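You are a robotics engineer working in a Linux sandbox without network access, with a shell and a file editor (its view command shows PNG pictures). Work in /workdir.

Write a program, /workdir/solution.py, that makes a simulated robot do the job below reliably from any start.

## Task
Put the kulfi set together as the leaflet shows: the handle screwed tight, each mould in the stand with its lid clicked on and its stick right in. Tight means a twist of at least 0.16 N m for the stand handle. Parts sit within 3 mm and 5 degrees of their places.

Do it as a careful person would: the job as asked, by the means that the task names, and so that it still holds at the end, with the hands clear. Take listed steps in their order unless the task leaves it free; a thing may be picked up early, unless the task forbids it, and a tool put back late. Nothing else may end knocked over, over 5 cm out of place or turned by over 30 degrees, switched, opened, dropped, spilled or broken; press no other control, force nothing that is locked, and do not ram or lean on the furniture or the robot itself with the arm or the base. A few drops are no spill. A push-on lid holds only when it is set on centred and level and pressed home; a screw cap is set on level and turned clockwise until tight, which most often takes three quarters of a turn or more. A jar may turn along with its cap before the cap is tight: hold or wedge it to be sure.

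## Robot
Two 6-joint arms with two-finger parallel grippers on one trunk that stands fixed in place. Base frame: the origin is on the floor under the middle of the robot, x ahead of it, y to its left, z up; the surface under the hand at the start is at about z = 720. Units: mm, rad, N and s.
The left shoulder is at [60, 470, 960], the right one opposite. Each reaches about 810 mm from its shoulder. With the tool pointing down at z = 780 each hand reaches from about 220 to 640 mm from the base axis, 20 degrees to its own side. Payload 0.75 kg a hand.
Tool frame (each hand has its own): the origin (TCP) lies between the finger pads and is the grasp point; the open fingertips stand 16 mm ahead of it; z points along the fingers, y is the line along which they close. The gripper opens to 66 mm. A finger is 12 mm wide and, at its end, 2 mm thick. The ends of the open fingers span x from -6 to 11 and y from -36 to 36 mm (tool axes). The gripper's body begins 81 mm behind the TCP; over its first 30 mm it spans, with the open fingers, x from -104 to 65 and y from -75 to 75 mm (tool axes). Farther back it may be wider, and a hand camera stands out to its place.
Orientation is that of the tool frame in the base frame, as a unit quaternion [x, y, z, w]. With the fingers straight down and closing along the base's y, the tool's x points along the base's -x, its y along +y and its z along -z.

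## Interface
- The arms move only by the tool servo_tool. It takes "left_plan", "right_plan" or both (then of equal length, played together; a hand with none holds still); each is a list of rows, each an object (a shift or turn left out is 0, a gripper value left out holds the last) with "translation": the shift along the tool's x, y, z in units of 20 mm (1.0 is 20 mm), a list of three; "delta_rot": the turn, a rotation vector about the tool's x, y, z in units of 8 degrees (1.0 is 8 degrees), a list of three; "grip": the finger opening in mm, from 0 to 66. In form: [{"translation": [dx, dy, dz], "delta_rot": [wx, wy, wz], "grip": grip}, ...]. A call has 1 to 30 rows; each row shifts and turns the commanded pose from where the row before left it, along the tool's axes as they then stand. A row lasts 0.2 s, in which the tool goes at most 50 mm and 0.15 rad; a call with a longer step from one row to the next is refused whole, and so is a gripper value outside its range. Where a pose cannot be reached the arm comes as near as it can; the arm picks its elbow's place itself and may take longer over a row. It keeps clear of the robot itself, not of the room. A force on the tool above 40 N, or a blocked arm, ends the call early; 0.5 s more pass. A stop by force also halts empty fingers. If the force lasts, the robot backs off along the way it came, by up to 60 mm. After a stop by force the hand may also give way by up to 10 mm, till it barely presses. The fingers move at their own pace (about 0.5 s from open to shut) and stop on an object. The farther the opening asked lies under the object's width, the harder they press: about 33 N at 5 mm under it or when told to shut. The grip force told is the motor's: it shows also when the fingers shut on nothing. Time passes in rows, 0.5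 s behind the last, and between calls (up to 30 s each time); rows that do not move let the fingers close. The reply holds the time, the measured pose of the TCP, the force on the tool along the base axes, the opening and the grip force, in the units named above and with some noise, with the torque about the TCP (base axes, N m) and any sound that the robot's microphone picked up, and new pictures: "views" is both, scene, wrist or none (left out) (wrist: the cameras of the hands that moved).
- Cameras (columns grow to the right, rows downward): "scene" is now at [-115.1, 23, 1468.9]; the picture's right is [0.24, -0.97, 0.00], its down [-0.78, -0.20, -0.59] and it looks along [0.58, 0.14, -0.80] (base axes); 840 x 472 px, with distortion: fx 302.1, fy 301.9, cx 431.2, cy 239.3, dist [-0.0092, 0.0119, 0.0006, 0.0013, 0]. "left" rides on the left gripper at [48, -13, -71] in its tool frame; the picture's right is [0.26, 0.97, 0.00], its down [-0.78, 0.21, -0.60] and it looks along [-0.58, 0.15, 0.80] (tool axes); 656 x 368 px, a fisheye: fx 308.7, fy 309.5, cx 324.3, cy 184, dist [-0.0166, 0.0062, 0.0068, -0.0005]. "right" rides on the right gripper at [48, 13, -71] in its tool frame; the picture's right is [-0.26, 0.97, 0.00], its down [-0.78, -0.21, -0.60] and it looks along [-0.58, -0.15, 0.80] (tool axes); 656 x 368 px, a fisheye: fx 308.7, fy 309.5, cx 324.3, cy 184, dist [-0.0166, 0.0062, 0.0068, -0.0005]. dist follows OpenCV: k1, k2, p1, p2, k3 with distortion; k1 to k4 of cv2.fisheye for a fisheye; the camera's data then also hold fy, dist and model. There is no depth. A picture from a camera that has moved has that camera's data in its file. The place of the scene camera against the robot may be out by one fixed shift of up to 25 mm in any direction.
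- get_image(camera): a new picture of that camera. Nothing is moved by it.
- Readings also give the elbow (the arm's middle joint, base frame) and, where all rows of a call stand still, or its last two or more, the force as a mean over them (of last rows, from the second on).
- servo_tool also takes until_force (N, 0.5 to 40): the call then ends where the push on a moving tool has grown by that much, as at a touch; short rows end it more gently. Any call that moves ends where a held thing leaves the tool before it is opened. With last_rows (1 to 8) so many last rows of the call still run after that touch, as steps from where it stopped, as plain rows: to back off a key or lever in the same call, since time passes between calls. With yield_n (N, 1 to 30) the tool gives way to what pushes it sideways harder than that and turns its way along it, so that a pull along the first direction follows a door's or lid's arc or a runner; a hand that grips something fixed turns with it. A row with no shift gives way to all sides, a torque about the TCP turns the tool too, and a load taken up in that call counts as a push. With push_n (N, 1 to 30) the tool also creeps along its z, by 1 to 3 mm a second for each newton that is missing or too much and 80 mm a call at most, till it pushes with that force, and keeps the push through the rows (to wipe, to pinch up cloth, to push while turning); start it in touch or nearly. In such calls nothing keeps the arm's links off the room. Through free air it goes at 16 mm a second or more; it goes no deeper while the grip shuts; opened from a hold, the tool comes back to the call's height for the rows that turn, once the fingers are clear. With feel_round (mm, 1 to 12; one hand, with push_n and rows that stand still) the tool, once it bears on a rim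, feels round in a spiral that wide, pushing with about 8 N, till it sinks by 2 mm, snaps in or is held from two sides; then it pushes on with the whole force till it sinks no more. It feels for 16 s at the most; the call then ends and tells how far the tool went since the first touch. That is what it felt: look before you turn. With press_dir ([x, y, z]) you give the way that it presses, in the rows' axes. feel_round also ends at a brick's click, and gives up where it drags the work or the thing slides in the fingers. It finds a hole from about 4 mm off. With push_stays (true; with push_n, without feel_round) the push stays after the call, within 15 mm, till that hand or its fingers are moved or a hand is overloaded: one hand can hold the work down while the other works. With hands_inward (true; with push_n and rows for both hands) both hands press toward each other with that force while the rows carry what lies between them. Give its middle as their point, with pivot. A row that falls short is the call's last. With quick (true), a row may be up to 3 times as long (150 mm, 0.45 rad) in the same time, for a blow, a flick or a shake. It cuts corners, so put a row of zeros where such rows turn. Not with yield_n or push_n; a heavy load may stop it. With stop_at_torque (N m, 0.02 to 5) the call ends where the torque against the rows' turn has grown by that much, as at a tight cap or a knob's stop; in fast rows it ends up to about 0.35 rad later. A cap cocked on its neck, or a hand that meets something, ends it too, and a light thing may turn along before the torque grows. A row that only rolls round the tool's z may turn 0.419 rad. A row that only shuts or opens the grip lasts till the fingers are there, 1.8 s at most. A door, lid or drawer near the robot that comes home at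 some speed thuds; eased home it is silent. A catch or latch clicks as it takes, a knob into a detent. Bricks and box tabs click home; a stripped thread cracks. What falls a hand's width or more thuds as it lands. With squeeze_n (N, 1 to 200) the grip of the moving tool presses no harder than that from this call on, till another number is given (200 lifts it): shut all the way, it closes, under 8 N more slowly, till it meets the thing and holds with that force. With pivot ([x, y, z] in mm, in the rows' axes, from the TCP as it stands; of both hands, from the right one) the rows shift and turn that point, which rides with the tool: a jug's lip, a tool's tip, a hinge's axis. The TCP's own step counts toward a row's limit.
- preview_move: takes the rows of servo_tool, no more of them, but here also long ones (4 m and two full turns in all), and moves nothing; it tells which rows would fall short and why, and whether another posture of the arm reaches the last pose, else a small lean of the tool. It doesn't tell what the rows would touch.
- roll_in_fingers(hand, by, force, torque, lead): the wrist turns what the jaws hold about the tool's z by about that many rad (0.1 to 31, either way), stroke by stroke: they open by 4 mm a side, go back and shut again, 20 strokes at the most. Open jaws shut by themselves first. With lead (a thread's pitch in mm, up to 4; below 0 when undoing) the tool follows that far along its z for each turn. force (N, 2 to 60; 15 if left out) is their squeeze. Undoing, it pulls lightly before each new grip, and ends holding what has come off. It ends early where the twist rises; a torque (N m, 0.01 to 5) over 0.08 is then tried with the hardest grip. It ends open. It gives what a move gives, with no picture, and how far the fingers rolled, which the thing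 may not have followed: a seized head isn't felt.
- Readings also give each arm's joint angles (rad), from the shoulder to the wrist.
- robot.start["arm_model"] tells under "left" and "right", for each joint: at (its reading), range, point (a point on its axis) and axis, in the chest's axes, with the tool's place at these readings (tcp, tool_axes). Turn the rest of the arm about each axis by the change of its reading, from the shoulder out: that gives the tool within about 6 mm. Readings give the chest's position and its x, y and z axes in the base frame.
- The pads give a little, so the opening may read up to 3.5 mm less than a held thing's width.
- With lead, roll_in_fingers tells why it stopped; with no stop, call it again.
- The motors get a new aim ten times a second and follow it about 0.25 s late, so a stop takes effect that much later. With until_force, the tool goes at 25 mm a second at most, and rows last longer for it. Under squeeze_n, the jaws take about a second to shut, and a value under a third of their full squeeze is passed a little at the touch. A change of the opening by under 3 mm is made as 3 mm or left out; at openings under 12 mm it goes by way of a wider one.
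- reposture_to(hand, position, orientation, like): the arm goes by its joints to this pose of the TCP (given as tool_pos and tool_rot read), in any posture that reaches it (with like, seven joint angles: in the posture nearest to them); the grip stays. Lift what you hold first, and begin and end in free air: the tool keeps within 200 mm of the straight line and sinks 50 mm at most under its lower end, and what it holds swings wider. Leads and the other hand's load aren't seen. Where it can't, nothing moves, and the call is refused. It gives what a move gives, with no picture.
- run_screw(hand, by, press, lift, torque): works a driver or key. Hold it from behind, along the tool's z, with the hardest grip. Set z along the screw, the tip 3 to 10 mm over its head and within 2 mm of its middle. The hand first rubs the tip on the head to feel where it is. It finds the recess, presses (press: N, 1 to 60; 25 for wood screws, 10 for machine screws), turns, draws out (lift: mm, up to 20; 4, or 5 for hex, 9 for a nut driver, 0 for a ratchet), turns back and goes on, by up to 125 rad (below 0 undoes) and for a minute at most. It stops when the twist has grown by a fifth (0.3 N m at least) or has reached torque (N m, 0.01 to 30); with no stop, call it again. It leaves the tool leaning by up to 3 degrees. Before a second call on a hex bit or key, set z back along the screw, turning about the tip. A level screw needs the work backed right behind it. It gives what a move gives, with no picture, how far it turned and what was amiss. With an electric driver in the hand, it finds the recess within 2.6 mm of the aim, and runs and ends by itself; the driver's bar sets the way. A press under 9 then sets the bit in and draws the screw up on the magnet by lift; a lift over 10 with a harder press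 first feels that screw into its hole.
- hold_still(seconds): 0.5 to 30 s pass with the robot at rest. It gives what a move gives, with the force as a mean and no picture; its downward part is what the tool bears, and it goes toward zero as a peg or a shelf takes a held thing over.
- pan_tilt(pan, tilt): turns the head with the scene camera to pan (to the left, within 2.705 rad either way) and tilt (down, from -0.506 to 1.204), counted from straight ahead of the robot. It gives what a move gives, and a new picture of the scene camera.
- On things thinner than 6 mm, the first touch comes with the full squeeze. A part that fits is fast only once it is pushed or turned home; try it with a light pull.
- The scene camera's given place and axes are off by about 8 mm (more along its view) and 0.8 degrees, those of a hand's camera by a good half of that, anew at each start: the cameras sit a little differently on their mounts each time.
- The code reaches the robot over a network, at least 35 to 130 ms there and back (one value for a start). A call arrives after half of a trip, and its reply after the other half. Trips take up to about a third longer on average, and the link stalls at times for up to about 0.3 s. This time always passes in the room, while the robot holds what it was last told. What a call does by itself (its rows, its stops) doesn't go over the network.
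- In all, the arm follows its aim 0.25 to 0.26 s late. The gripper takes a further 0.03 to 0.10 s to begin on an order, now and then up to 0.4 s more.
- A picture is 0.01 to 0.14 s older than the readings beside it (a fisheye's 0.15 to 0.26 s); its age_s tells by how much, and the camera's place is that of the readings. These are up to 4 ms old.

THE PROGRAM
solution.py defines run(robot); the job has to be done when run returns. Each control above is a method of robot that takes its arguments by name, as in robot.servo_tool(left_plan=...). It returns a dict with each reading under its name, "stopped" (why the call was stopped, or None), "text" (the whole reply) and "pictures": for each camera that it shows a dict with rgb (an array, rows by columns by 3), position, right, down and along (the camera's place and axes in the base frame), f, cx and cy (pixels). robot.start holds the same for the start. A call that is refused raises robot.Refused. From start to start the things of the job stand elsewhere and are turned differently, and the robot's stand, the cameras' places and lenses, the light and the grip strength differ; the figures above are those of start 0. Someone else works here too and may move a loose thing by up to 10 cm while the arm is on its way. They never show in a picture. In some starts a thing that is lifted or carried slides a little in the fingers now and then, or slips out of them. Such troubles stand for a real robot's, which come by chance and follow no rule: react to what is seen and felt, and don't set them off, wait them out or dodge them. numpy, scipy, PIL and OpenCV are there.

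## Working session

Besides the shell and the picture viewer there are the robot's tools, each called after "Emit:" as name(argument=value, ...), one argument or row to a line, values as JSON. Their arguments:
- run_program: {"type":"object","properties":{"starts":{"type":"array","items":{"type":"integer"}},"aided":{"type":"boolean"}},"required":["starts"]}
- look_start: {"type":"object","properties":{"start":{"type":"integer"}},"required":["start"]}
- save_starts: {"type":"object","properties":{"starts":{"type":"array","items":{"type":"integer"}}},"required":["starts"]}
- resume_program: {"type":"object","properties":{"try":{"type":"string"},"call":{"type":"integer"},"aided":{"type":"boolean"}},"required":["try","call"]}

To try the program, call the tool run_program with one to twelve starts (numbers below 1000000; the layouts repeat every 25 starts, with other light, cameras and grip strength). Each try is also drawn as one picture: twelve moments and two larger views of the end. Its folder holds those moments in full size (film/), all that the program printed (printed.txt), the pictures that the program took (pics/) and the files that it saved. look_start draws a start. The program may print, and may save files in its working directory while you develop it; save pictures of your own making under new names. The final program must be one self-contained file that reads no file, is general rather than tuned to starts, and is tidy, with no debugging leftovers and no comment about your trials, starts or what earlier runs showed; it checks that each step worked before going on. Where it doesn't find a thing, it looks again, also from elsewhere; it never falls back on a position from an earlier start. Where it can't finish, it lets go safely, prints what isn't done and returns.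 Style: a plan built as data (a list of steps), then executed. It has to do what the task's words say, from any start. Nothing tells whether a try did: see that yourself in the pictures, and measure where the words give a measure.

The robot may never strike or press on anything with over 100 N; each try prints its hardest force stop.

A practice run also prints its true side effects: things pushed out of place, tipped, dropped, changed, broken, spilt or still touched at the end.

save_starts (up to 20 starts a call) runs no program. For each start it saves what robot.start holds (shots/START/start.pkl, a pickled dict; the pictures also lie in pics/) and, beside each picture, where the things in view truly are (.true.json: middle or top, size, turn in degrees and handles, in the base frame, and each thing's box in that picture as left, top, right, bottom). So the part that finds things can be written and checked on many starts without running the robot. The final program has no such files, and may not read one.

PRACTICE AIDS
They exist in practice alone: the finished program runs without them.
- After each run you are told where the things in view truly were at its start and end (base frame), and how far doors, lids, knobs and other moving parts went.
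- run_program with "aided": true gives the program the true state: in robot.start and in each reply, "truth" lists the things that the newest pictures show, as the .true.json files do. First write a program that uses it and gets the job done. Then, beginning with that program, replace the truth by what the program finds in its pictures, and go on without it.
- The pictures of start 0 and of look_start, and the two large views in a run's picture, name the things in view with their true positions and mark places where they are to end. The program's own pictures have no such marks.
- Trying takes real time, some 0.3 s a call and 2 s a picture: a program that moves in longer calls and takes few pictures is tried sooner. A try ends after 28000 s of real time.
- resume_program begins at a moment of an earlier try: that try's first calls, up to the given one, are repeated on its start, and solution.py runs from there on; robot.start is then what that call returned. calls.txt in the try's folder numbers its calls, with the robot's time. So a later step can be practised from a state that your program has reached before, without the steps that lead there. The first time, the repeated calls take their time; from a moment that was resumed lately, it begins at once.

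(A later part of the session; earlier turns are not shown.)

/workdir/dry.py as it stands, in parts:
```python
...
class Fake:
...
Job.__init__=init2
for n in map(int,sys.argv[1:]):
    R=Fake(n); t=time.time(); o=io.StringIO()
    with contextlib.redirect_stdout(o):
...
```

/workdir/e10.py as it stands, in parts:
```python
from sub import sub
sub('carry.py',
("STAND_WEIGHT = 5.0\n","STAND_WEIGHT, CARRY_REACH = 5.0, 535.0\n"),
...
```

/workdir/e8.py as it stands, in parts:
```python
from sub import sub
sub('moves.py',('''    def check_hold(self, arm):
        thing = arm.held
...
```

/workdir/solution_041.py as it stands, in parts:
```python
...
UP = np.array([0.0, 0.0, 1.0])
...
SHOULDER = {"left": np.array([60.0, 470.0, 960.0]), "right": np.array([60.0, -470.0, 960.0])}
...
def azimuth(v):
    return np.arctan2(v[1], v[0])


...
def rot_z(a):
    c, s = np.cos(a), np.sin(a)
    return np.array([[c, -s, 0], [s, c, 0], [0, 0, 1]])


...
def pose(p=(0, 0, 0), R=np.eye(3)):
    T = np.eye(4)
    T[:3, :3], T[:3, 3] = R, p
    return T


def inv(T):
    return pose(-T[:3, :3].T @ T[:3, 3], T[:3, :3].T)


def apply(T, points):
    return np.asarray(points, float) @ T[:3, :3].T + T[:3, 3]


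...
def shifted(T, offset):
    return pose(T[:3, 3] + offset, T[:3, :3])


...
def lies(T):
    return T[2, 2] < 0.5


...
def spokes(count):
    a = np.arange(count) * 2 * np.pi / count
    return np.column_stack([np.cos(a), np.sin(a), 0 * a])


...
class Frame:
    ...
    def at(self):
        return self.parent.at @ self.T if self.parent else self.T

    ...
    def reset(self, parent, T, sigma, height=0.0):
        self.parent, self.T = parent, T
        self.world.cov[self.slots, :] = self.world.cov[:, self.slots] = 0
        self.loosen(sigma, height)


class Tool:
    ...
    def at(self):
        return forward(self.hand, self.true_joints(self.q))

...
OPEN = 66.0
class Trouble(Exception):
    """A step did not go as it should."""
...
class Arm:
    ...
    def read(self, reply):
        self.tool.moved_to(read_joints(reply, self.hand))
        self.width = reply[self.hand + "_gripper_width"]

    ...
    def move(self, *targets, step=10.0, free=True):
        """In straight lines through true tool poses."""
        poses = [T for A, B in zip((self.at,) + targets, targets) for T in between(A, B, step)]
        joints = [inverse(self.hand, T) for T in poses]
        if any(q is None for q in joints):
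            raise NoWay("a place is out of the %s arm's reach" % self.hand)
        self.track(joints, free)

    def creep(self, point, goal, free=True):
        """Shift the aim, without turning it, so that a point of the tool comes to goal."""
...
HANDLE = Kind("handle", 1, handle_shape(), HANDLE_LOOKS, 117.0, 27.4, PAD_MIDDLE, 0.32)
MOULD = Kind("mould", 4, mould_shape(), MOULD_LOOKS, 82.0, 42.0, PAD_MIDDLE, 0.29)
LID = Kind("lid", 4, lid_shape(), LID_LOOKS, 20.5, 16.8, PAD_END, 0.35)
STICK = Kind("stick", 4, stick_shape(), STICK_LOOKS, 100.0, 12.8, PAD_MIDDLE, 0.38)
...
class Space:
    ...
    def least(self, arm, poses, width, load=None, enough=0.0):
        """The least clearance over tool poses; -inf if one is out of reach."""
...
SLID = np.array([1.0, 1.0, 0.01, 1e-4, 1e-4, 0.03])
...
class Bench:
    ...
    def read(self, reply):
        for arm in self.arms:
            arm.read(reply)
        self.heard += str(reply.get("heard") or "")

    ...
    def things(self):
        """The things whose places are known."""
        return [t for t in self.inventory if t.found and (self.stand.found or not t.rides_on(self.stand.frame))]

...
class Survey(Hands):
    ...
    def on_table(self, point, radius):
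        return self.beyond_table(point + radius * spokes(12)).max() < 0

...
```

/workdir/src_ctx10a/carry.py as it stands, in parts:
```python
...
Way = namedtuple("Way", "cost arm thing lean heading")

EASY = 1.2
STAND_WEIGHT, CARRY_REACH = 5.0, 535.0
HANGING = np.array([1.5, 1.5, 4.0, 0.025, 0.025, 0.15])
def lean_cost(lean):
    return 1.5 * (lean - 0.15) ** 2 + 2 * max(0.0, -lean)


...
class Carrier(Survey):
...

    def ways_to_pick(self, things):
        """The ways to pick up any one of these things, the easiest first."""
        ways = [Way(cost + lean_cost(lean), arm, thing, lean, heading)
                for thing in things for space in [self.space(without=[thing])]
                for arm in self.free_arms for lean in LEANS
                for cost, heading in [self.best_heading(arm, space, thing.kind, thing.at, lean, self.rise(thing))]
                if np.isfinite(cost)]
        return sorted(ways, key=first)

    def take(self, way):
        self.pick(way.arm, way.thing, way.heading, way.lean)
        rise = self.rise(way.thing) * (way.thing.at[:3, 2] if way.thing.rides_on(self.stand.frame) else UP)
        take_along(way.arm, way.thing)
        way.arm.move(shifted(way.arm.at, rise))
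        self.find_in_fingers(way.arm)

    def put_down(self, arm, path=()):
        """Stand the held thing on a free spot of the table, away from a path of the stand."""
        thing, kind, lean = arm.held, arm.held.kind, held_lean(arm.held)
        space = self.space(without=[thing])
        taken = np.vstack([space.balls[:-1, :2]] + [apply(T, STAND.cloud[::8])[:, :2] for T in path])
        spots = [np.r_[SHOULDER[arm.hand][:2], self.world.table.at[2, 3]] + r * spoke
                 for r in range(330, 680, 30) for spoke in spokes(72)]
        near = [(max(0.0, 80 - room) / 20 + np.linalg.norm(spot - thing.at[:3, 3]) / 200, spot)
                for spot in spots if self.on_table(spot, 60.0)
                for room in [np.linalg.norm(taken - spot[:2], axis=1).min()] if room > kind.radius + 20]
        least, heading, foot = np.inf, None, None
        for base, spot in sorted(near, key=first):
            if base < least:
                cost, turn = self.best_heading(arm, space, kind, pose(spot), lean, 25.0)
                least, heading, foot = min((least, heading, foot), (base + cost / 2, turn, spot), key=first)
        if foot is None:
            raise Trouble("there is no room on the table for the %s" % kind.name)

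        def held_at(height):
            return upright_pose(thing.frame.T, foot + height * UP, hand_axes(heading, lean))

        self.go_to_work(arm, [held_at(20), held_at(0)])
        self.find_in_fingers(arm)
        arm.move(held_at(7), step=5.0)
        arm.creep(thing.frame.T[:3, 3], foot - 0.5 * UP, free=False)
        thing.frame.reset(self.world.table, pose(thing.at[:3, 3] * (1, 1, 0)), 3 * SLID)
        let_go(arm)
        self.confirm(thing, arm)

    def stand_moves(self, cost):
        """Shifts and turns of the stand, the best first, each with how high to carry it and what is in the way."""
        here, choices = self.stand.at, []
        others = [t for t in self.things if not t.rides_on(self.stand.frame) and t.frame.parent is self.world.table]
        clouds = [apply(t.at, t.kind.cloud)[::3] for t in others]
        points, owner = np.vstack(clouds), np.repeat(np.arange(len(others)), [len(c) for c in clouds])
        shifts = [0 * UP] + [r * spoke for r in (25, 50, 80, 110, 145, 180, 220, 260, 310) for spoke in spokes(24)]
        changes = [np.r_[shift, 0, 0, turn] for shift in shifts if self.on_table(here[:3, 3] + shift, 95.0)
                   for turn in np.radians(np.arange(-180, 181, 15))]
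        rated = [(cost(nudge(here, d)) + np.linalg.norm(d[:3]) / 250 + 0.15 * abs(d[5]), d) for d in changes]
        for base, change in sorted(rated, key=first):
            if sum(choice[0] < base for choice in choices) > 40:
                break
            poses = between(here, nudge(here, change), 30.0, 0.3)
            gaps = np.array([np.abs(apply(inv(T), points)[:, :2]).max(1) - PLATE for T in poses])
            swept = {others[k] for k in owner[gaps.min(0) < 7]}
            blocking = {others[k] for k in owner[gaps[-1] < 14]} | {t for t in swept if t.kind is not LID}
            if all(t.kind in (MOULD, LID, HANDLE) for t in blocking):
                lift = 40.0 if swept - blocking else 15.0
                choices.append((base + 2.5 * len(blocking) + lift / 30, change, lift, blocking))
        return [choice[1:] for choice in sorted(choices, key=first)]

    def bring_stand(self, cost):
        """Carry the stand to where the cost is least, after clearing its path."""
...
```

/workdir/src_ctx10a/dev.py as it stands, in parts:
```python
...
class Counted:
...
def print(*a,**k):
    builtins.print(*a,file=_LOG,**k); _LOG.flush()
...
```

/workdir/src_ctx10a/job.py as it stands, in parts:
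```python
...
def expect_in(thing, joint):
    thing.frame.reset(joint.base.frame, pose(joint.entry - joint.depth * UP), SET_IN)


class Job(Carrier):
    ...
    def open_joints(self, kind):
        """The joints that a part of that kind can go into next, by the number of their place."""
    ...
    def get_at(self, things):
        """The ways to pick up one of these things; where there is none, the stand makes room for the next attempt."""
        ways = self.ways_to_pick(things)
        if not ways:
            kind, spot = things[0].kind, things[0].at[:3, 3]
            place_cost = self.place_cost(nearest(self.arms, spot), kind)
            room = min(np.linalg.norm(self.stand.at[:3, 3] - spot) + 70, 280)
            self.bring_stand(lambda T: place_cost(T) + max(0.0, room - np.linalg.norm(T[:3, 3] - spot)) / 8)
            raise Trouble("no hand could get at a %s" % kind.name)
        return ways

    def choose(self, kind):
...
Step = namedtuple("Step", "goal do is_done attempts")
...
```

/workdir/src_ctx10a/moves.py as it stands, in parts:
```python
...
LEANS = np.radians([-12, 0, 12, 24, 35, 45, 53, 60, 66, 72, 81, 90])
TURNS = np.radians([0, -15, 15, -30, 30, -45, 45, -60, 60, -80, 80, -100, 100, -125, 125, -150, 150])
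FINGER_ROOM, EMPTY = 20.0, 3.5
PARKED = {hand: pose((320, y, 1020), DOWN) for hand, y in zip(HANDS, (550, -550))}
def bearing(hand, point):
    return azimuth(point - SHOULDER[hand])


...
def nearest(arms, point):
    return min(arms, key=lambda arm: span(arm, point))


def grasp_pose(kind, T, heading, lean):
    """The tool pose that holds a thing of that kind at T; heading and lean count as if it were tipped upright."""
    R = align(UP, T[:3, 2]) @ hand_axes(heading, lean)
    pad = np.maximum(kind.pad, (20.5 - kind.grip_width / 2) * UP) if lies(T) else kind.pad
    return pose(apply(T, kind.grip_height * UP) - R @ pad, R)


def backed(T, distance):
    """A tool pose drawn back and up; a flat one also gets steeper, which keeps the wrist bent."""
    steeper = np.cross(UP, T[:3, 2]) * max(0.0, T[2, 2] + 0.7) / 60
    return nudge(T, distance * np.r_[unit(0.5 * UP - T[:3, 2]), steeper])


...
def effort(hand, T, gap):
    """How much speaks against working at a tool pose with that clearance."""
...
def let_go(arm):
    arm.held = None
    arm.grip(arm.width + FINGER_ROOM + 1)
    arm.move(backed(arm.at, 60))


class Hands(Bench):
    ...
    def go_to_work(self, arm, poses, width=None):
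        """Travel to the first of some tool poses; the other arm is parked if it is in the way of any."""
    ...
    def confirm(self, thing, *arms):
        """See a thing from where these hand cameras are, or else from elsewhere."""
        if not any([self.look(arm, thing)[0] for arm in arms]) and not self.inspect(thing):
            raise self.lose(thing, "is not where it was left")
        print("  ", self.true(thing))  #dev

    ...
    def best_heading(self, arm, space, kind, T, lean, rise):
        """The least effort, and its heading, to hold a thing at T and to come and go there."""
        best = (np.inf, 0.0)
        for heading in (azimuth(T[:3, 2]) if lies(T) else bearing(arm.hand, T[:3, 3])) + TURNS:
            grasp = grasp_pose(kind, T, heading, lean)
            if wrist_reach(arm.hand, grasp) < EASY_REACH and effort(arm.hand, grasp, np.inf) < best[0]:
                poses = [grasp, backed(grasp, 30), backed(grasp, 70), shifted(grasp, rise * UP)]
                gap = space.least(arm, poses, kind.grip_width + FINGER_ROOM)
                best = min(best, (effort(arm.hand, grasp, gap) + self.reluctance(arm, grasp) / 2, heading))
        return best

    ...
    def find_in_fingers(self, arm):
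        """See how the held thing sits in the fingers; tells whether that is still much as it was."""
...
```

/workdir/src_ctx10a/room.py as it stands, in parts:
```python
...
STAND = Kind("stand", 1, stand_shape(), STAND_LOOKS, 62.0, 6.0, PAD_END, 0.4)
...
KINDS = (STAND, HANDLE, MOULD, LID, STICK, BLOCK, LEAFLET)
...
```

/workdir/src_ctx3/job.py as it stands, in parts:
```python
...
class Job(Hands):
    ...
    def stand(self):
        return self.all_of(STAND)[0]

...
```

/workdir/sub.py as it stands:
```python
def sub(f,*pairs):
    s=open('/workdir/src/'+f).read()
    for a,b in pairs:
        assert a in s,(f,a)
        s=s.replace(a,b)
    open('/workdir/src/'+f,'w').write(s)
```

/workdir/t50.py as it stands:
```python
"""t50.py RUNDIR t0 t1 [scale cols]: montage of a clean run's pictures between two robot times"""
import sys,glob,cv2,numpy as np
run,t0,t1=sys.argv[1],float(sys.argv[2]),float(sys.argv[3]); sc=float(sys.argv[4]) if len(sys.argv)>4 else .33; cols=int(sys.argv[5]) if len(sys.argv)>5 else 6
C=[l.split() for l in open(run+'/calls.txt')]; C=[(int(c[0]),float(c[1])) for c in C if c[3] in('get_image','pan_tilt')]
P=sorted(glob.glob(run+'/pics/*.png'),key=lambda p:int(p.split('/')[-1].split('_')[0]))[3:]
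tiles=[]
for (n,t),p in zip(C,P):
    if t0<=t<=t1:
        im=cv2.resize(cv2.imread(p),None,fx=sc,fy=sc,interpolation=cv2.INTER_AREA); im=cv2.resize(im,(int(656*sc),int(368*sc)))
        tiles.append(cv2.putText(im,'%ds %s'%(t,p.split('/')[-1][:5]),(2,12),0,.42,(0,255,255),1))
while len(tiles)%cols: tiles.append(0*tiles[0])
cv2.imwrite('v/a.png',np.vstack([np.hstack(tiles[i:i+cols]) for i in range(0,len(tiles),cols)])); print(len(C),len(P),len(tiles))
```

View /workdir/runs/041_start126/film.png

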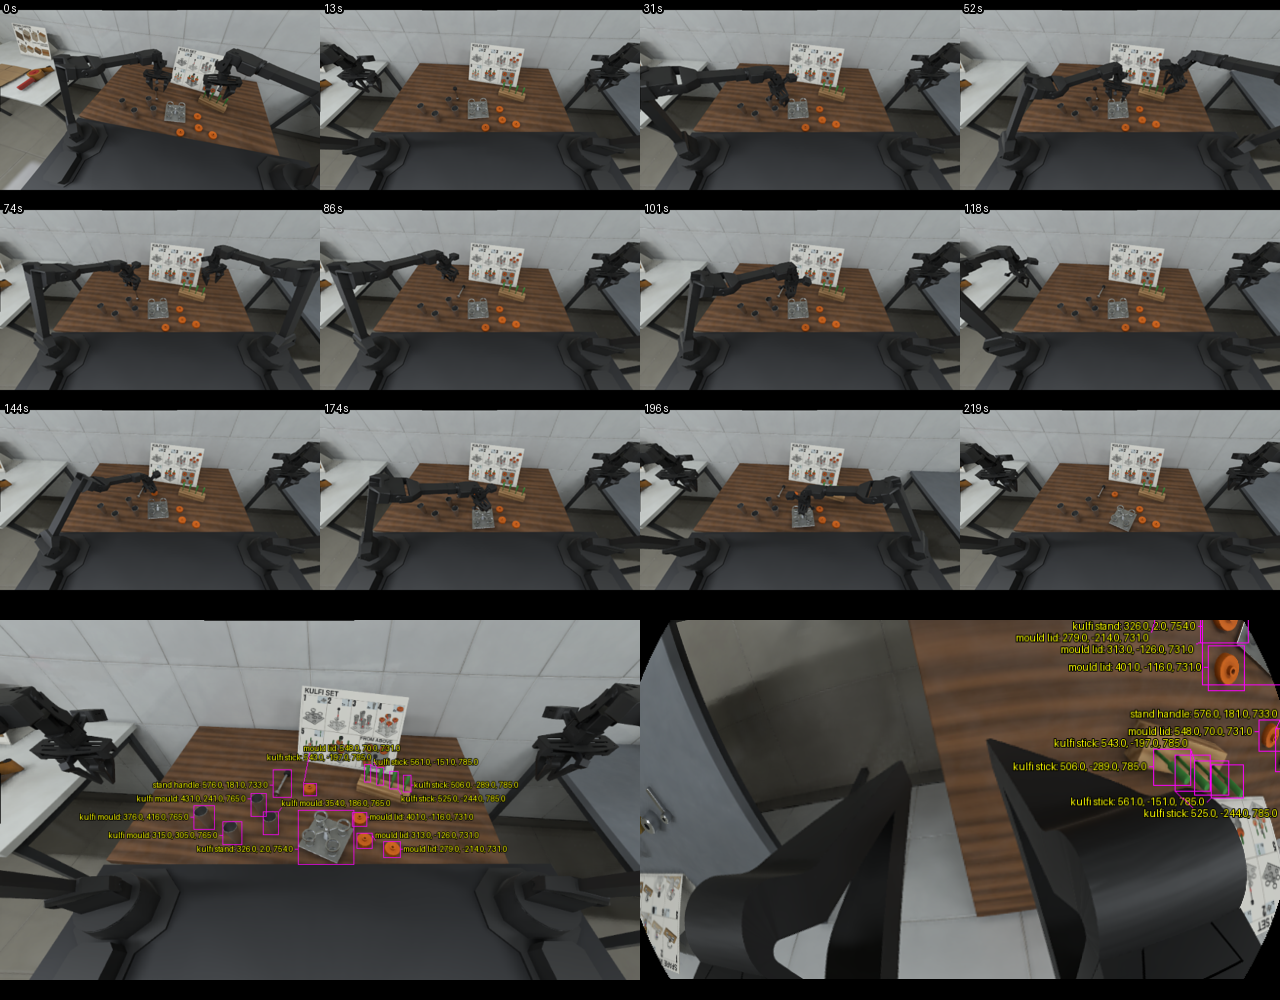

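```bash
cd /workdir && grep -l "left the tool\|slipped out\|no longer in the fingers" runs/*/printed.txt runs/*/log.txt 2>/dev/null | grep -v "^runs/039" | while read f; do echo "$f: $(grep -m2 'left the tool\|slipped out\|no longer in the fingers' $f | grep -v EXTRA | cut -c1-140 | tr '\n' '|')"; done; ls runs | wc -l; python3 t50.py runs/041_start126 58 132 0.5 4; cat src/spot.py
```

```text
runs/008_start0/printed.txt:    roll 1.40 q6 -0.459 lag 475 Mz -0.01 F [-3.6, 1.0, -0.9] w 0.0 stopped in row 3 (left hand): the held thing left the tool; the commanded |
runs/023_start30/printed.txt: TROUBLE 342 t 581.8 click lid 2 on: stopped in row 14 (right hand): the held thing left the tool; the commanded pose is now the me|
runs/023_start33/printed.txt: TROUBLE 65 t 122.1 set the handle on the stand: the handle is no longer in the fingers|
runs/023_start34/printed.txt: TROUBLE 40 t 75.1 have the stand within reach: stopped in row 11 (left hand): the held thing left the tool; the commanded pose is |
runs/031_start67/printed.txt: TROUBLE 42 t 86.8 set the handle on the stand: stopped in row 11 (left hand): the held thing left the tool; the commanded pose is |
runs/032_start80/printed.txt: set the handle on the stand: stopped in row 6 (left hand): the held thing left the tool; the commanded pose is now the measured one|the handle has slipped out of the fingers|
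runs/041_start126/printed.txt: set the handle on the stand: stopped in row 6 (left hand): the held thing left the tool; the commanded pose is now the measured one|the handle has slipped out of the fingers|
runs/023_start30/log.txt: TROUBLE 342 t 581.8 click lid 2 on: stopped in row 14 (right hand): the held thing left the tool; the commanded pose is now the measured one|
runs/023_start33/log.txt: TROUBLE 65 t 122.1 set the handle on the stand: the handle is no longer in the fingers|
runs/023_start34/log.txt: TROUBLE 40 t 75.1 have the stand within reach: stopped in row 11 (left hand): the held thing left the tool; the commanded pose is now the me|
runs/030_start56/log.txt: the handle has slipped out of the fingers|the mould has slipped out of the fingers|
runs/030_start61/log.txt: the handle has slipped out of the fingers|
runs/030_start62/log.txt: the handle has slipped out of the fingers|
runs/030_start66/log.txt: the handle has slipped out of the fingers|
runs/030_start68/log.txt: the handle has slipped out of the fingers|
runs/031_start67/log.txt: TROUBLE 42 t 86.8 set the handle on the stand: stopped in row 11 (left hand): the held thing left the tool; the commanded pose is now the me|
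runs/038_start72/log.txt: 
162
41 41 16
from world import *  #dev
# ---------------------------------------------------------------- spotting things on the table by colour

WOOD, GREY, DARK, PALE, ORANGE, GREEN, BEECH, GLINT = range(8)


def ramp(value, low, high):
    return np.clip((value - low) / (high - low), 0, 1)


def ring(r, z, count=10):
    return r * spokes(count) + z * UP


def column(*heights):
    return np.outer(heights, UP)


def frame_of(x, y, z):
    corners = np.array([(x, y, z), (-x, y, z), (-x, -y, z), (x, -y, z)], float)
    return np.vstack([np.linspace(a, b, 2 + int(np.linalg.norm(b - a) / 35))[1:]
                      for a, b in zip(corners, np.roll(corners, 1, 0))])


def lying(height, radius, slope=0.0):
    """The pose of a thing that lies along x, with the ring at that height of its own on the origin."""
    R = rot_y(np.pi / 2 - slope)
    return pose(radius * UP - height * R[:, 2], R)


def flanks(*points):
    return np.vstack([points, np.multiply(points, (1, -1, 1))])


def table_grid(xs, ys, pitch):
    return box(np.arange(*xs, pitch), np.arange(*ys, pitch), [TABLE_Z])


# How a thing looks when it rests on a spot of the table: how much a match counts, the thing's pose there, the turns
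# to try, and marks, each of them some points, a colour and whether they show it.
Look = namedtuple("Look", "weight rest turns marks")

STAND_LOOKS = [Look(1.0, pose(), range(0, 90, 5), [
    (column(6), PALE, 1), (ring(125, 0, 4), PALE, 0), (frame_of(66, 66, 6), GREY, 1), (frame_of(60, 60, 6), PALE, 1),
    (frame_of(82, 82, 3), GREY, 0)])]
STAND_LOOKS += [Look(1.0, pose(), range(0, 90, 5), [
    (column(172), DARK, 1), (ring(7, 172, 4), DARK, 1), (frame_of(66, 66, 6), WOOD, 0), (frame_of(82, 82, 3), WOOD, 1),
    (frame_of(66, 66, 6), PALE, 1)])]
KNOB_MARKS = [(column(118), DARK, 1), (ring(7, 118), DARK, 1), (ring(24, 118), DARK, 0)]
HANDLE_LOOKS = [Look(1.0, pose(), [0], KNOB_MARKS + [
    (column(8, 13, 18), GREY, 1), (column(8, 13), DARK, 0), (ring(25, 5), WOOD, 1)])]
HANDLE_LOOKS += [Look(0.6, pose(), [0], KNOB_MARKS)]
HANDLE_LOOKS += [Look(0.4, lying(118, 13.6, 0.006), range(0, 360, 3), [
    (column(13), DARK, 1), (ring(7, 13), DARK, 1), (ring(24, 13), DARK, 0),
    (box([-25, -40, -55, -70, -85, -100, -112], [0], [13]), GREY, 1),
    (box([-25, -45, -65, -85], [-14, 14], [13]), WOOD, 1)])]
MOULD_LOOKS = [Look(1.0, pose(), [0], [
    (column(89), GREY, 1), (ring(10, 89), DARK, 1), (ring(15, 89), GREY, 1), (ring(20.7, 89, 16), GLINT, 1),
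    (ring(16, 89), PALE, 0), (ring(31, 89), DARK, 0)])]
MOULD_LOOKS += [Look(0.4, lying(82, 21.0, 0.104), range(0, 360, 6), [
    (box([-37], [0], [17]), GREY, 1), (flanks((0, 12, 21), (-25, 9, 18), (-50, 7, 16), (-75, 5, 13)), GREY, 1),
    (flanks((0, 28, 21), (-25, 25, 18), (-50, 22, 16), (-75, 19, 13)), GREY, 0),
    (flanks((28, 8, 24), (-96, 5, 11)), GREY, 0)])]
LID_LOOKS = [Look(1.0, pose(), [0], [
    (ring(18, 14, 3), ORANGE, 1), (ring(21, 12), ORANGE, 1), (ring(34, 7), ORANGE, 0), (ring(38, 3), WOOD, 1)])]
STICK_LOOKS = [Look(1.0, pose(8 * UP), [0], [
    (column(95), GREEN, 1), (column(80, 90, 100, 110), GREEN, 1), (column(48, 56, 64, 72), GREEN, 1),
    (column(132), GREEN, 0), (column(25), GREEN, 0), (ring(18, 40), WOOD, 1)])]
STICK_LOOKS += [Look(0.4, lying(100, 6.4), range(0, 360, 3), [
    (column(6), GREEN, 1), (box([-18, -6, 6], [-3, 3], [6]), GREEN, 1), (box([-35, -55, -75, -90], [0], [6]), GREEN, 1),
    (box([-45, -65, -85], [-8, 8], [6]), GREEN, 0), (box([-112, 24], [0], [6]), GREEN, 0)])]
BLOCK_LOOKS = [Look(1.0, pose(), range(0, 180, 6), [
    (ring(22, 40, 3), BEECH, 1), (frame_of(94, 24, 40), BEECH, 1), (frame_of(94, 24, 4), BEECH, 1),
    (frame_of(116, 58, 20), BEECH, 0)])]
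ALONG_LEAFLET = np.linspace(-200, 200, 21)
LEAFLET_LOOKS = [Look(1.0, pose(), range(-60, 61, 3), [
    (box([8], [0], [12]), PALE, 1), (box([-10], [-100, 0, 100], [0]), WOOD, 1), (box([5], ALONG_LEAFLET, [8]), PALE, 1),
    (box([-8], ALONG_LEAFLET, [0]), WOOD, 1), (box([100], ALONG_LEAFLET, [150]), PALE, 1),
    (box([13], [-225, 225], [20]), PALE, 0)])]


class Overview:
    """A picture's colours, told by how they differ from the table's wood, and the camera that took it."""

    def __init__(self, picture, camera, table):
        self.picture, self.camera = picture, camera
        log = np.log(cv2.GaussianBlur(picture.rgb.astype(np.float32), (0, 0), 0.6) + 8)
        uv = self.pixels(table)
        samples = picture.sample(uv[picture.shows(uv)][::7], log)
        warm = samples[:, 0] - samples[:, 2]
        log -= np.median(samples[warm > np.percentile(warm, 85) - 0.25], axis=0)
        light, warmth, green = log.mean(2), log[..., 0] - log[..., 2], log @ np.float32([-0.45, 1, -0.55])
        grey, orange = ramp(-warmth, 0.12, 0.4), ramp(warmth, 0.2, 0.55)
        leafy = ramp(green, 0.1, 0.26) * ramp(-warmth, -0.25, -0.1)
        wood = (1 - grey) * (1 - orange) * (1 - leafy)
        dark, pale = ramp(-light, 0.1, 0.35) * ramp(-warmth, 0.05, 0.25), grey * ramp(light, 0, 0.25)
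        beech = ramp(cv2.GaussianBlur(green, (0, 0), 1.2), 0.015, 0.06) * (1 - orange)
        glint = ramp(cv2.dilate(light - cv2.GaussianBlur(light, (0, 0), 2.0), np.ones((3, 3))), 0.04, 0.11)
        self.maps = [wood, grey, dark, pale, orange, leafy, beech, glint]

    def pixels(self, points):
        return self.picture.project(apply(inv(self.camera.at), points))

    def colour(self, points, colour):
        uv = self.pixels(points)
        return map_coordinates(self.maps[colour], [uv[..., 1], uv[..., 0]], order=1, cval=0.3)

    def table_top(self):
        """The half planes, in pixels, that bound the largest stretch of wood."""
        wood = cv2.morphologyEx(np.uint8(self.maps[WOOD] > 0.7), cv2.MORPH_OPEN, np.ones((7, 7)))
        _, labels, stats, _ = cv2.connectedComponentsWithStats(wood)
        return ConvexHull(np.argwhere(labels == 1 + np.argmax(stats[1:, cv2.CC_STAT_AREA]))[:, ::-1]).equations

    def spot(self, look, places, count):
        """The poses on these places at which a look fits best, each with a score up to 1."""
        found = []
        for turn in np.radians(look.turns):
            left, score = places, np.ones(len(places))
            for points, colour, shown in look.marks:
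                share = self.colour(left[:, None] + points @ rot_z(turn).T, colour).mean(1)
                score *= ramp(share if shown else 1 - share, 0.2, 0.95)
                left, score = left[score > 0.08], score[score > 0.08]
            found.append(np.column_stack([score, left, np.full(len(left), turn)]))
        found, best = np.vstack(found), []
        while len(found) and len(best) < count:
            top = found[np.argmax(found[:, 0])]
            distance = np.linalg.norm(found[:, 1:4] - top[1:4], axis=1)
            like = found[(distance < 20) & (found[:, 0] > 0.93 * top[0]) & (np.abs(found[:, 4] - top[4]) < 0.3)].mean(0)
            best.append((top[0], pose(like[1:4], rot_z(like[4])) @ look.rest))
            found = found[distance > 32]
        return best

    def spot_all(self, looks, places, count):
        """The poses at which any of these looks fits, the likeliest first."""
        hits = [(score * look.weight, T)
                for look in looks for score, T in self.spot(look, places, count) if score > 0.2]
        return [T for _, T in sorted(hits, key=first, reverse=True)]
```

View /workdir/v/a.png

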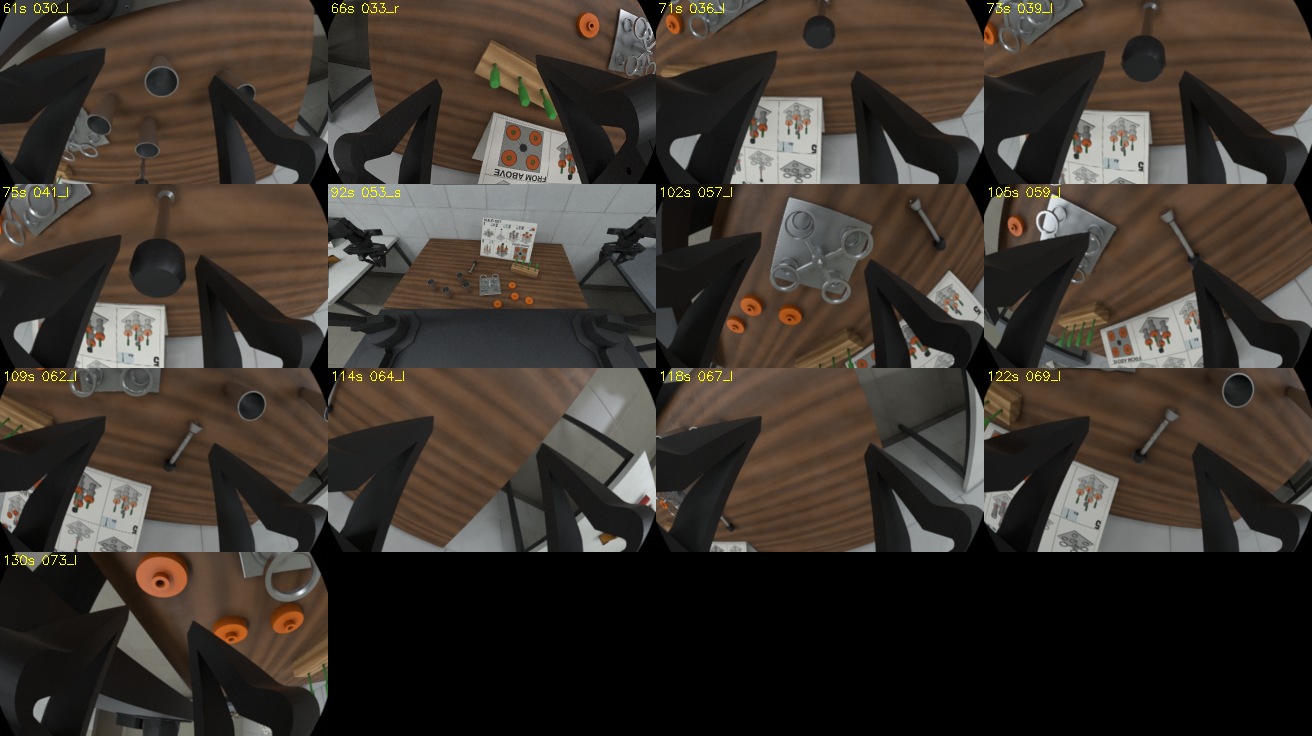

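```bash
cd /workdir && nproc; cat > e12.py <<'E'
from sub import sub
sub('moves.py',
("FINGER_ROOM, EMPTY =","LYING_LEANS = np.radians([-135, -120, -105, -90, -75, -60, -45, 105, 120])\nFINGER_ROOM, EMPTY ="),
("""        for heading in (azimuth(T[:3, 2]) if lies(T) else bearing(arm.hand, T[:3, 3])) + TURNS:""",
"""        for heading in (azimuth(T[:3, 2] * np.copysign(1, lean)) if lies(T) else bearing(arm.hand, T[:3, 3])) + TURNS:"""),
)
sub('carry.py',
("def ways_to_pick(self, things):","def ways_to_pick(self, things, leans=LEANS):"),
("Way(cost + lean_cost(lean), arm, thing, lean, heading)","Way(cost + lean_cost(lean) * (not lies(thing.at)), arm, thing, lean, heading)"),
("for arm in self.free_arms for lean in LEANS\n","for arm in self.free_arms for lean in leans\n"),
("""    def put_down(self, arm, path=()):""","""    def spots_around(self, arm):
        spots = [np.r_[SHOULDER[arm.hand][:2], self.world.table.at[2, 3]] + r * spoke
                 for r in range(330, 680, 30) for spoke in spokes(72)]
        return [spot for spot in spots if self.on_table(spot, 60.0)]

    def put_down(self, arm, path=()):"""),
("""        spots = [np.r_[SHOULDER[arm.hand][:2], self.world.table.at[2, 3]] + r * spoke
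                 for r in range(330, 680, 30) for spoke in spokes(72)]
        near =""","        near ="),
("for spot in spots if self.on_table(spot, 60.0)\n                for room","for spot in self.spots_around(arm)\n                for room"),
("""    def stand_moves(self, cost):""",'''    def lay_nearer(self, way):
        """Lay a fallen thing on a free spot, turned so that the hand can take it there in a way to stand it up."""
        arm, thing, kind = way.arm, way.thing, way.thing.kind
        space, hold = self.space(without=[thing]), inv(thing.at) @ grasp_pose(kind, thing.at, way.heading, way.lean)
        rest = shifted(thing.at, -np.r_[apply(thing.at, kind.grip_height * UP)[:2], self.world.table.at[2, 3]])

        def grasps(T):
            return [T @ hold, grasp_pose(kind, T, azimuth(T[:3, 2]), HANDY_LEAN)]

        def is_free(T):
            room = np.linalg.norm(space.balls[:, None, :2] - apply(T, kind.cloud[::9])[:, :2], axis=2).min()
            poses = [backed(grasp, distance) for grasp in grasps(T) for distance in (0, 70)]
            return room > 40 and self.on_table(T[:3, 3], 60.0) and space.least(arm, poses, OPEN) > 4

        places = [pose(spot, rot_z(azimuth(turn))) @ rest for spot in self.spots_around(arm) for turn in spokes(12)]
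        places.sort(key=lambda T: sum(effort(arm.hand, grasp, np.inf) for grasp in grasps(T))
                    + np.linalg.norm((T - thing.at)[:3, 3]) / 200)
        place = next(filter(is_free, places), None)
        if place is None:
            raise Trouble("there is no room on the table for the %s" % kind.name)
        print("STAND lay", arm.hand, round(np.degrees(way.lean)), place[:3, 3], place[:3, 2])  #dev
        self.take(way)
        self.go_to_work(arm, [shifted(place, height * UP) @ inv(thing.frame.T) for height in (25, 0)])
        self.find_in_fingers(arm)
        arm.move(shifted(place, 7 * UP) @ inv(thing.frame.T), step=5.0)
        arm.creep(apply(thing.frame.T, kind.grip_height * UP), apply(place, kind.grip_height * UP), free=False)
        thing.frame.reset(self.world.table, inv(self.world.table.at) @ place, 3 * SLID)
        let_go(arm)
        self.confirm(thing, arm)

    def stand_moves(self, cost):'''),
("EASY = 1.2\n","EASY, HANDY_LEAN = 1.2, np.radians(66)\n"),
)
sub('job.py',
('''        """The ways to pick up one of these things; where there is none, the stand makes room for the next attempt."""
        ways = self.ways_to_pick(things)
        if not ways:
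            kind, spot = things[0].kind, things[0].at[:3, 3]
            place_cost = self.place_cost(nearest(self.arms, spot), kind)
            room = min(np.linalg.norm(self.stand.at[:3, 3] - spot) + 70, 280)
            self.bring_stand(lambda T: place_cost(T) + max(0.0, room - np.linalg.norm(T[:3, 3] - spot)) / 8)
            raise Trouble("no hand could get at a %s" % kind.name)
        return ways
''','''        """The ways to pick up one of these things; where there is none, it or the stand is moved for the next time."""
        if ways := self.ways_to_pick(things):
            return ways
        kind, spot = things[0].kind, things[0].at[:3, 3]
        if ways := self.ways_to_pick([thing for thing in things if lies(thing.at)], LYING_LEANS):
            self.lay_nearer(ways[0])
        else:
            place_cost = self.place_cost(nearest(self.arms, spot), kind)
            room = min(np.linalg.norm(self.stand.at[:3, 3] - spot) + 70, 280)
            self.bring_stand(lambda T: place_cost(T) + max(0.0, room - np.linalg.norm(T[:3, 3] - spot)) / 8)
        raise Trouble("no hand could get at a %s" % kind.name)
'''),
)
E
python3 e12.py && ./mk.sh dev && python3 - <<'E'
s=open('/workdir/dry.py').read()
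i=s.index("for n in map(int,sys.argv[1:]):")
s=s[:i]+'''
KIND={'h':HANDLE,'m':MOULD,'s':STICK}[sys.argv[1]]
plan0=S.make_plan
def plan(job):
    P=plan0(job); st={}
    def topple():
        for k in (HANDLE,MOULD,LID,STICK):
            loose=job.loose(k); keep=loose[CASE%len(loose)] if k is KIND else None
            for t in loose:
                if t is not keep:
                    job.tight=True; nb,j=next(iter(job.open_joints(k).items())); expect_in(t,j); job.stacks[nb].append(t)
            if keep: break
        a=CASE*2.4; T=pose(keep.at[:3,3]*(1,1,0)+(KIND.grip_height+(45 if KIND is STICK else 10))*np.array([np.cos(a),np.sin(a),0]),rot_z(a))@KIND.looks[-1].rest
        sp=job.space(without=[keep])
        while np.linalg.norm(sp.balls[:,None,:3]-apply(shifted(T,720*UP),KIND.cloud[::3]),axis=2).min()<12:
            a+=0.4; T=pose(keep.at[:3,3]*(1,1,0)+(KIND.grip_height+(45 if KIND is STICK else 10))*np.array([np.cos(a),np.sin(a),0]),rot_z(a))@KIND.looks[-1].rest
            assert a<CASE*2.4+7
        keep.frame.reset(job.world.table,T,SLID); st[0]=1; print('STAND topple',apply(T,KIND.grip_height*UP)[:2].round(),round(np.degrees(a)%360))
    return [P[0],Step('topple',topple,lambda:bool(st),1),[p for p in P if p.goal in('set the handle on the stand','put mould 4 in the stand','put stick 4 in')][(HANDLE,MOULD,STICK).index(KIND)]]
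S.make_plan=plan
'''+s[i:].replace("sys.argv[1:]","sys.argv[2:]").replace("R=Fake(n);","R=Fake(n%25); CASE=n;")
open('/workdir/dry2.py','w').write(s)
E
export OMP_NUM_THREADS=1 OPENBLAS_NUM_THREADS=1; time (seq 0 15 | xargs -P 4 -n 1 timeout 100 python3 dry2.py h 2>&1 | cut -c1-420)
```

```text
2
== 0 cpu 17 robot 171 pics 43
STAND topple [666. 377.] 0 | STAND lay L 120 [538.5  368.68 732.89] [-0.5   0.87  0.01] | TROUBLE 38 t 101.6 set the handle on the stand: no hand could get at a handle | handle L 72 1.3 all 4.5 | STAND [466. 189.] [-35.36  35.36   0.52] 15.0 [] | STAND way 12 reach [454, 404] | handle L 72 1.3 all 3.8
== 3 cpu 22 robot 128 pics 34
STAND topple [765. 138.] 53 | STAND [488. -33.] [-110.    0.    0.] 15.0 [] | STAND way 24 reach [527, 457] | TROUBLE 36 t 91.0 set the handle on the stand: no hand could get at a handle | STAND [378.93 -31.66] [ 0.   50.    0.26] 15.0 [] | STAND way 24 reach [510, 470] | TROUBLE 50 t 120.2 set the handle on the stand: no hand could get at a handle | TROUBLE 50 t 120.2 set the handle on the stand: no hand could get a
== 2 cpu 27 robot 130 pics 33
STAND topple [610.   7.] 298 | STAND [489. -39.] [-140.06   37.53    0.52] 15.0 ['mould'] | STAND way 24 reach [523, 470] | TROUBLE 48 t 120.0 set the handle on the stand: no hand could get at a handle | TROUBLE 48 t 120.0 set the handle on the stand: no hand could get at a handle | TROUBLE 48 t 120.0 set the handle on the stand: no hand could get at a handle | TROUBLE 48 t 120.0 set the handle on the stand: no hand 
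== 1 cpu 32 robot 117 pics 33
STAND topple [390. 146.] 206 | STAND [402.  41.] [ -0.   -80.    -0.52] 15.0 ['lid'] | STAND way 24 reach [533, 467] | TROUBLE 48 t 108.4 set the handle on the stand: no hand could get at a handle | TROUBLE 48 t 108.4 set the handle on the stand: no hand could get at a handle | TROUBLE 48 t 108.4 set the handle on the stand: no hand could get at a handle | TROUBLE 48 t 108.4 set the handle on the stand: no hand could
== 4 cpu 26 robot 122 pics 33
STAND topple [667. 145.] 59 | STAND [482. -86.] [-125.57   72.5     0.  ] 15.0 ['mould'] | STAND way 12 reach [530, 502] | TROUBLE 48 t 111.6 set the handle on the stand: no hand could get at a handle | TROUBLE 48 t 111.6 set the handle on the stand: no hand could get at a handle | TROUBLE 48 t 111.6 set the handle on the stand: no hand could get at a handle | TROUBLE 48 t 111.6 set the handle on the stand: no hand c
== 5 cpu 24 robot 157 pics 40
STAND topple [650.  78.] 328 | STAND [480. -99.] [-80.     0.    -0.26] 15.0 [] | STAND way 12 reach [520, 462] | TROUBLE 37 t 94.6 set the handle on the stand: no hand could get at a handle | STAND [400.77 -97.84] [-56.57  56.57   0.52] 15.0 ['mould'] | STAND way 12 reach [464, 473] | TROUBLE 61 t 147.4 set the handle on the stand: no hand could get at a handle | TROUBLE 61 t 147.4 set the handle on the stand: no ha
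== 7 cpu 21 robot 131 pics 34
STAND topple [580. -94.] 265 | STAND [457. -30.] [-95.26  55.    -0.26] 15.0 [] | STAND way 24 reach [511, 497] | TROUBLE 37 t 94.2 set the handle on the stand: no hand could get at a handle | STAND [362.64  26.29] [-12.94 -48.3   -0.26] 15.0 [] | STAND way 12 reach [495, 530] | TROUBLE 51 t 123.0 set the handle on the stand: no hand could get at a handle | TROUBLE 51 t 123.0 set the handle on the stand: no hand coul
== 6 cpu 31 robot 179 pics 46
STAND topple [444. 385.] 128 | STAND [509.  46.] [-145.    0.    0.] 15.0 ['lid', 'mould'] | STAND way 24 reach [533, 439] | TROUBLE 61 t 146.2 set the handle on the stand: no hand could get at a handle | STAND [364.96  44.58] [-35.36  35.36   0.  ] 15.0 [] | STAND way 12 reach [482, 432] | TROUBLE 73 t 168.2 set the handle on the stand: no hand could get at a handle | TROUBLE 73 t 168.2 set the handle on the stand: 
== 8 cpu 18 robot 100 pics 27
STAND topple [748. 258.] 20 | STAND [451.  64.] [-69.28  40.     0.26] 15.0 [] | STAND way 12 reach [523, 446] | TROUBLE 37 t 90.4 set the handle on the stand: no hand could get at a handle | TROUBLE 37 t 90.4 set the handle on the stand: no hand could get at a handle | TROUBLE 37 t 90.4 set the handle on the stand: no hand could get at a handle | TROUBLE 37 t 90.4 set the handle on the stand: no hand could get at a 
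== 9 cpu 18 robot 133 pics 37
STAND topple [392. 236.] 158 | STAND [454.  -2.] [-40.    69.28   0.26] 15.0 [] | STAND way 24 reach [530, 454] | handle L 90 1.9 all 7.1 | handle L 90 1.9 all 7.1
== 11 cpu 14 robot 124 pics 37
STAND topple [589. 316.] 73 | handle L 53 1.5 all 3.8 | STAND [427.  50.] [-43.3  25.    0. ] 15.0 [] | STAND way 12 reach [516, 469] | handle L 53 1.5 all 4.2
== 10 cpu 22 robot 130 pics 34
STAND topple [747.  -3.] 318 | STAND [487. -19.] [-77.27 -20.71   0.  ] 15.0 [] | STAND way 24 reach [536, 470] | TROUBLE 37 t 94.2 set the handle on the stand: no hand could get at a handle | STAND [410.79 -38.33] [-21.65  12.5   -0.52] 15.0 [] | STAND way 12 reach [516, 513] | TROUBLE 49 t 116.6 set the handle on the stand: no hand could get at a handle | TROUBLE 49 t 116.6 set the handle on the stand: no hand coul
== 13 cpu 18 robot 159 pics 43
STAND topple [589. 333.] 79 | STAND [511. -18.] [-77.78  77.78  -0.52] 15.0 ['mould'] | STAND way 35 reach [537, 529] | handle L 53 1.4 all 3.6 | handle L 53 1.4 all 3.6
== 12 cpu 22 robot 121 pics 33
STAND topple [374. 200.] 210 | STAND [481.  12.] [-106.25  -28.47    0.52] 15.0 ['lid'] | STAND way 24 reach [537, 517] | TROUBLE 49 t 110.8 set the handle on the stand: no hand could get at a handle | TROUBLE 49 t 110.8 set the handle on the stand: no hand could get at a handle | TROUBLE 49 t 110.8 set the handle on the stand: no hand could get at a handle | TROUBLE 49 t 110.8 set the handle on the stand: no hand co
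== 14 cpu 13 robot 134 pics 37
STAND topple [484. 353.] 125 | handle L 60 1.8 all 4.6 | STAND [459.  73.] [-40.    69.28   0.26] 15.0 [] | STAND way 12 reach [521, 445] | handle L 60 1.8 all 4.1
== 15 cpu 11 robot 145 pics 36
STAND topple [429.   4.] 263 | STAND lay L -90 [434.74 128.96 732.89] [0.13 0.99 0.01] | TROUBLE 38 t 103.6 set the handle on the stand: no hand could get at a handle | handle L 53 1.2 all 2.3
real	1m29.996s
user	2m52.899s
sys	0m1.631s
```

```bash
cd /workdir && python3 - <<'E'
s=open('/workdir/dry.py').read()
i=s.index("for n in map(int,sys.argv[1:]):")
s=s[:i]+'''
import copy
ALL=[*LEANS[5:],*LYING_LEANS]
def can(J,t,kind,leans,without):
    sp=J.space(without=[t]+without)
    return any(np.isfinite(J.best_heading(a,sp,kind,t.at,l,25)[0]) for a in J.arms for l in leans)
S.TURNS=np.radians([0,-15,15,-30,30])
for n in map(int,sys.argv[1:]):
    R=Fake(n); J=Job(Counted(R))
    for k in KINDS:
        for t,(sc,T) in zip([t for t in J.inventory if t.kind is k],spot(None,k.looks[0],None)):
            t.frame.reset(J.world.table,shifted(T,-720*UP),SLID); t.found=t.seen=True
    for t in J.inventory: t.seen=True
    if any(not t.found for t in J.inventory if t.kind.support): continue
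    h=J.handle; p=h.at[:3,3]*(1,1,0); out=[]
    for a in np.arange(6)*np.pi/3+n:
        T=pose(p+127*np.array([np.cos(a),np.sin(a),0]),rot_z(a))@HANDLE.looks[-1].rest
        sp=J.space(without=[h])
        if np.linalg.norm(sp.balls[:,None,:3]-apply(shifted(T,720*UP),HANDLE.cloud[::3]),axis=2).min()<8: continue
        h.frame.reset(J.world.table,T,SLID)
        mov=[t for t in J.things if t.kind in(MOULD,LID,STAND)]
        sh=copy.copy(HANDLE); sh.grip_height,sh.grip_width=45.,10.
        r=[can(J,h,HANDLE,LEANS[5:],[J.stand]),can(J,h,HANDLE,ALL,[J.stand]),can(J,h,HANDLE,ALL,mov),can(J,h,sh,ALL,[J.stand]),can(J,h,sh,ALL,mov)]
        out.append(''.join('01'[x] for x in r))
    print(n,*out)
'''
open('/workdir/dry3.py','w').write(s)
E
export OMP_NUM_THREADS=1 OPENBLAS_NUM_THREADS=1; time (python3 dry3.py $(seq 0 12) > v/a.txt & python3 dry3.py $(seq 13 24) > v/b.txt; wait); cat v/a.txt v/b.txt | cut -d' ' -f2- | tr ' ' '\n' | sort | uniq -c
```

```text
     10 00000
      2 00001
     14 00011
      2 00101
     13 00111
     15 01111
      1 11100
      6 11101
     36 11111
      1 24
real	0m4.496s
user	0m7.687s
sys	0m0.473s
```

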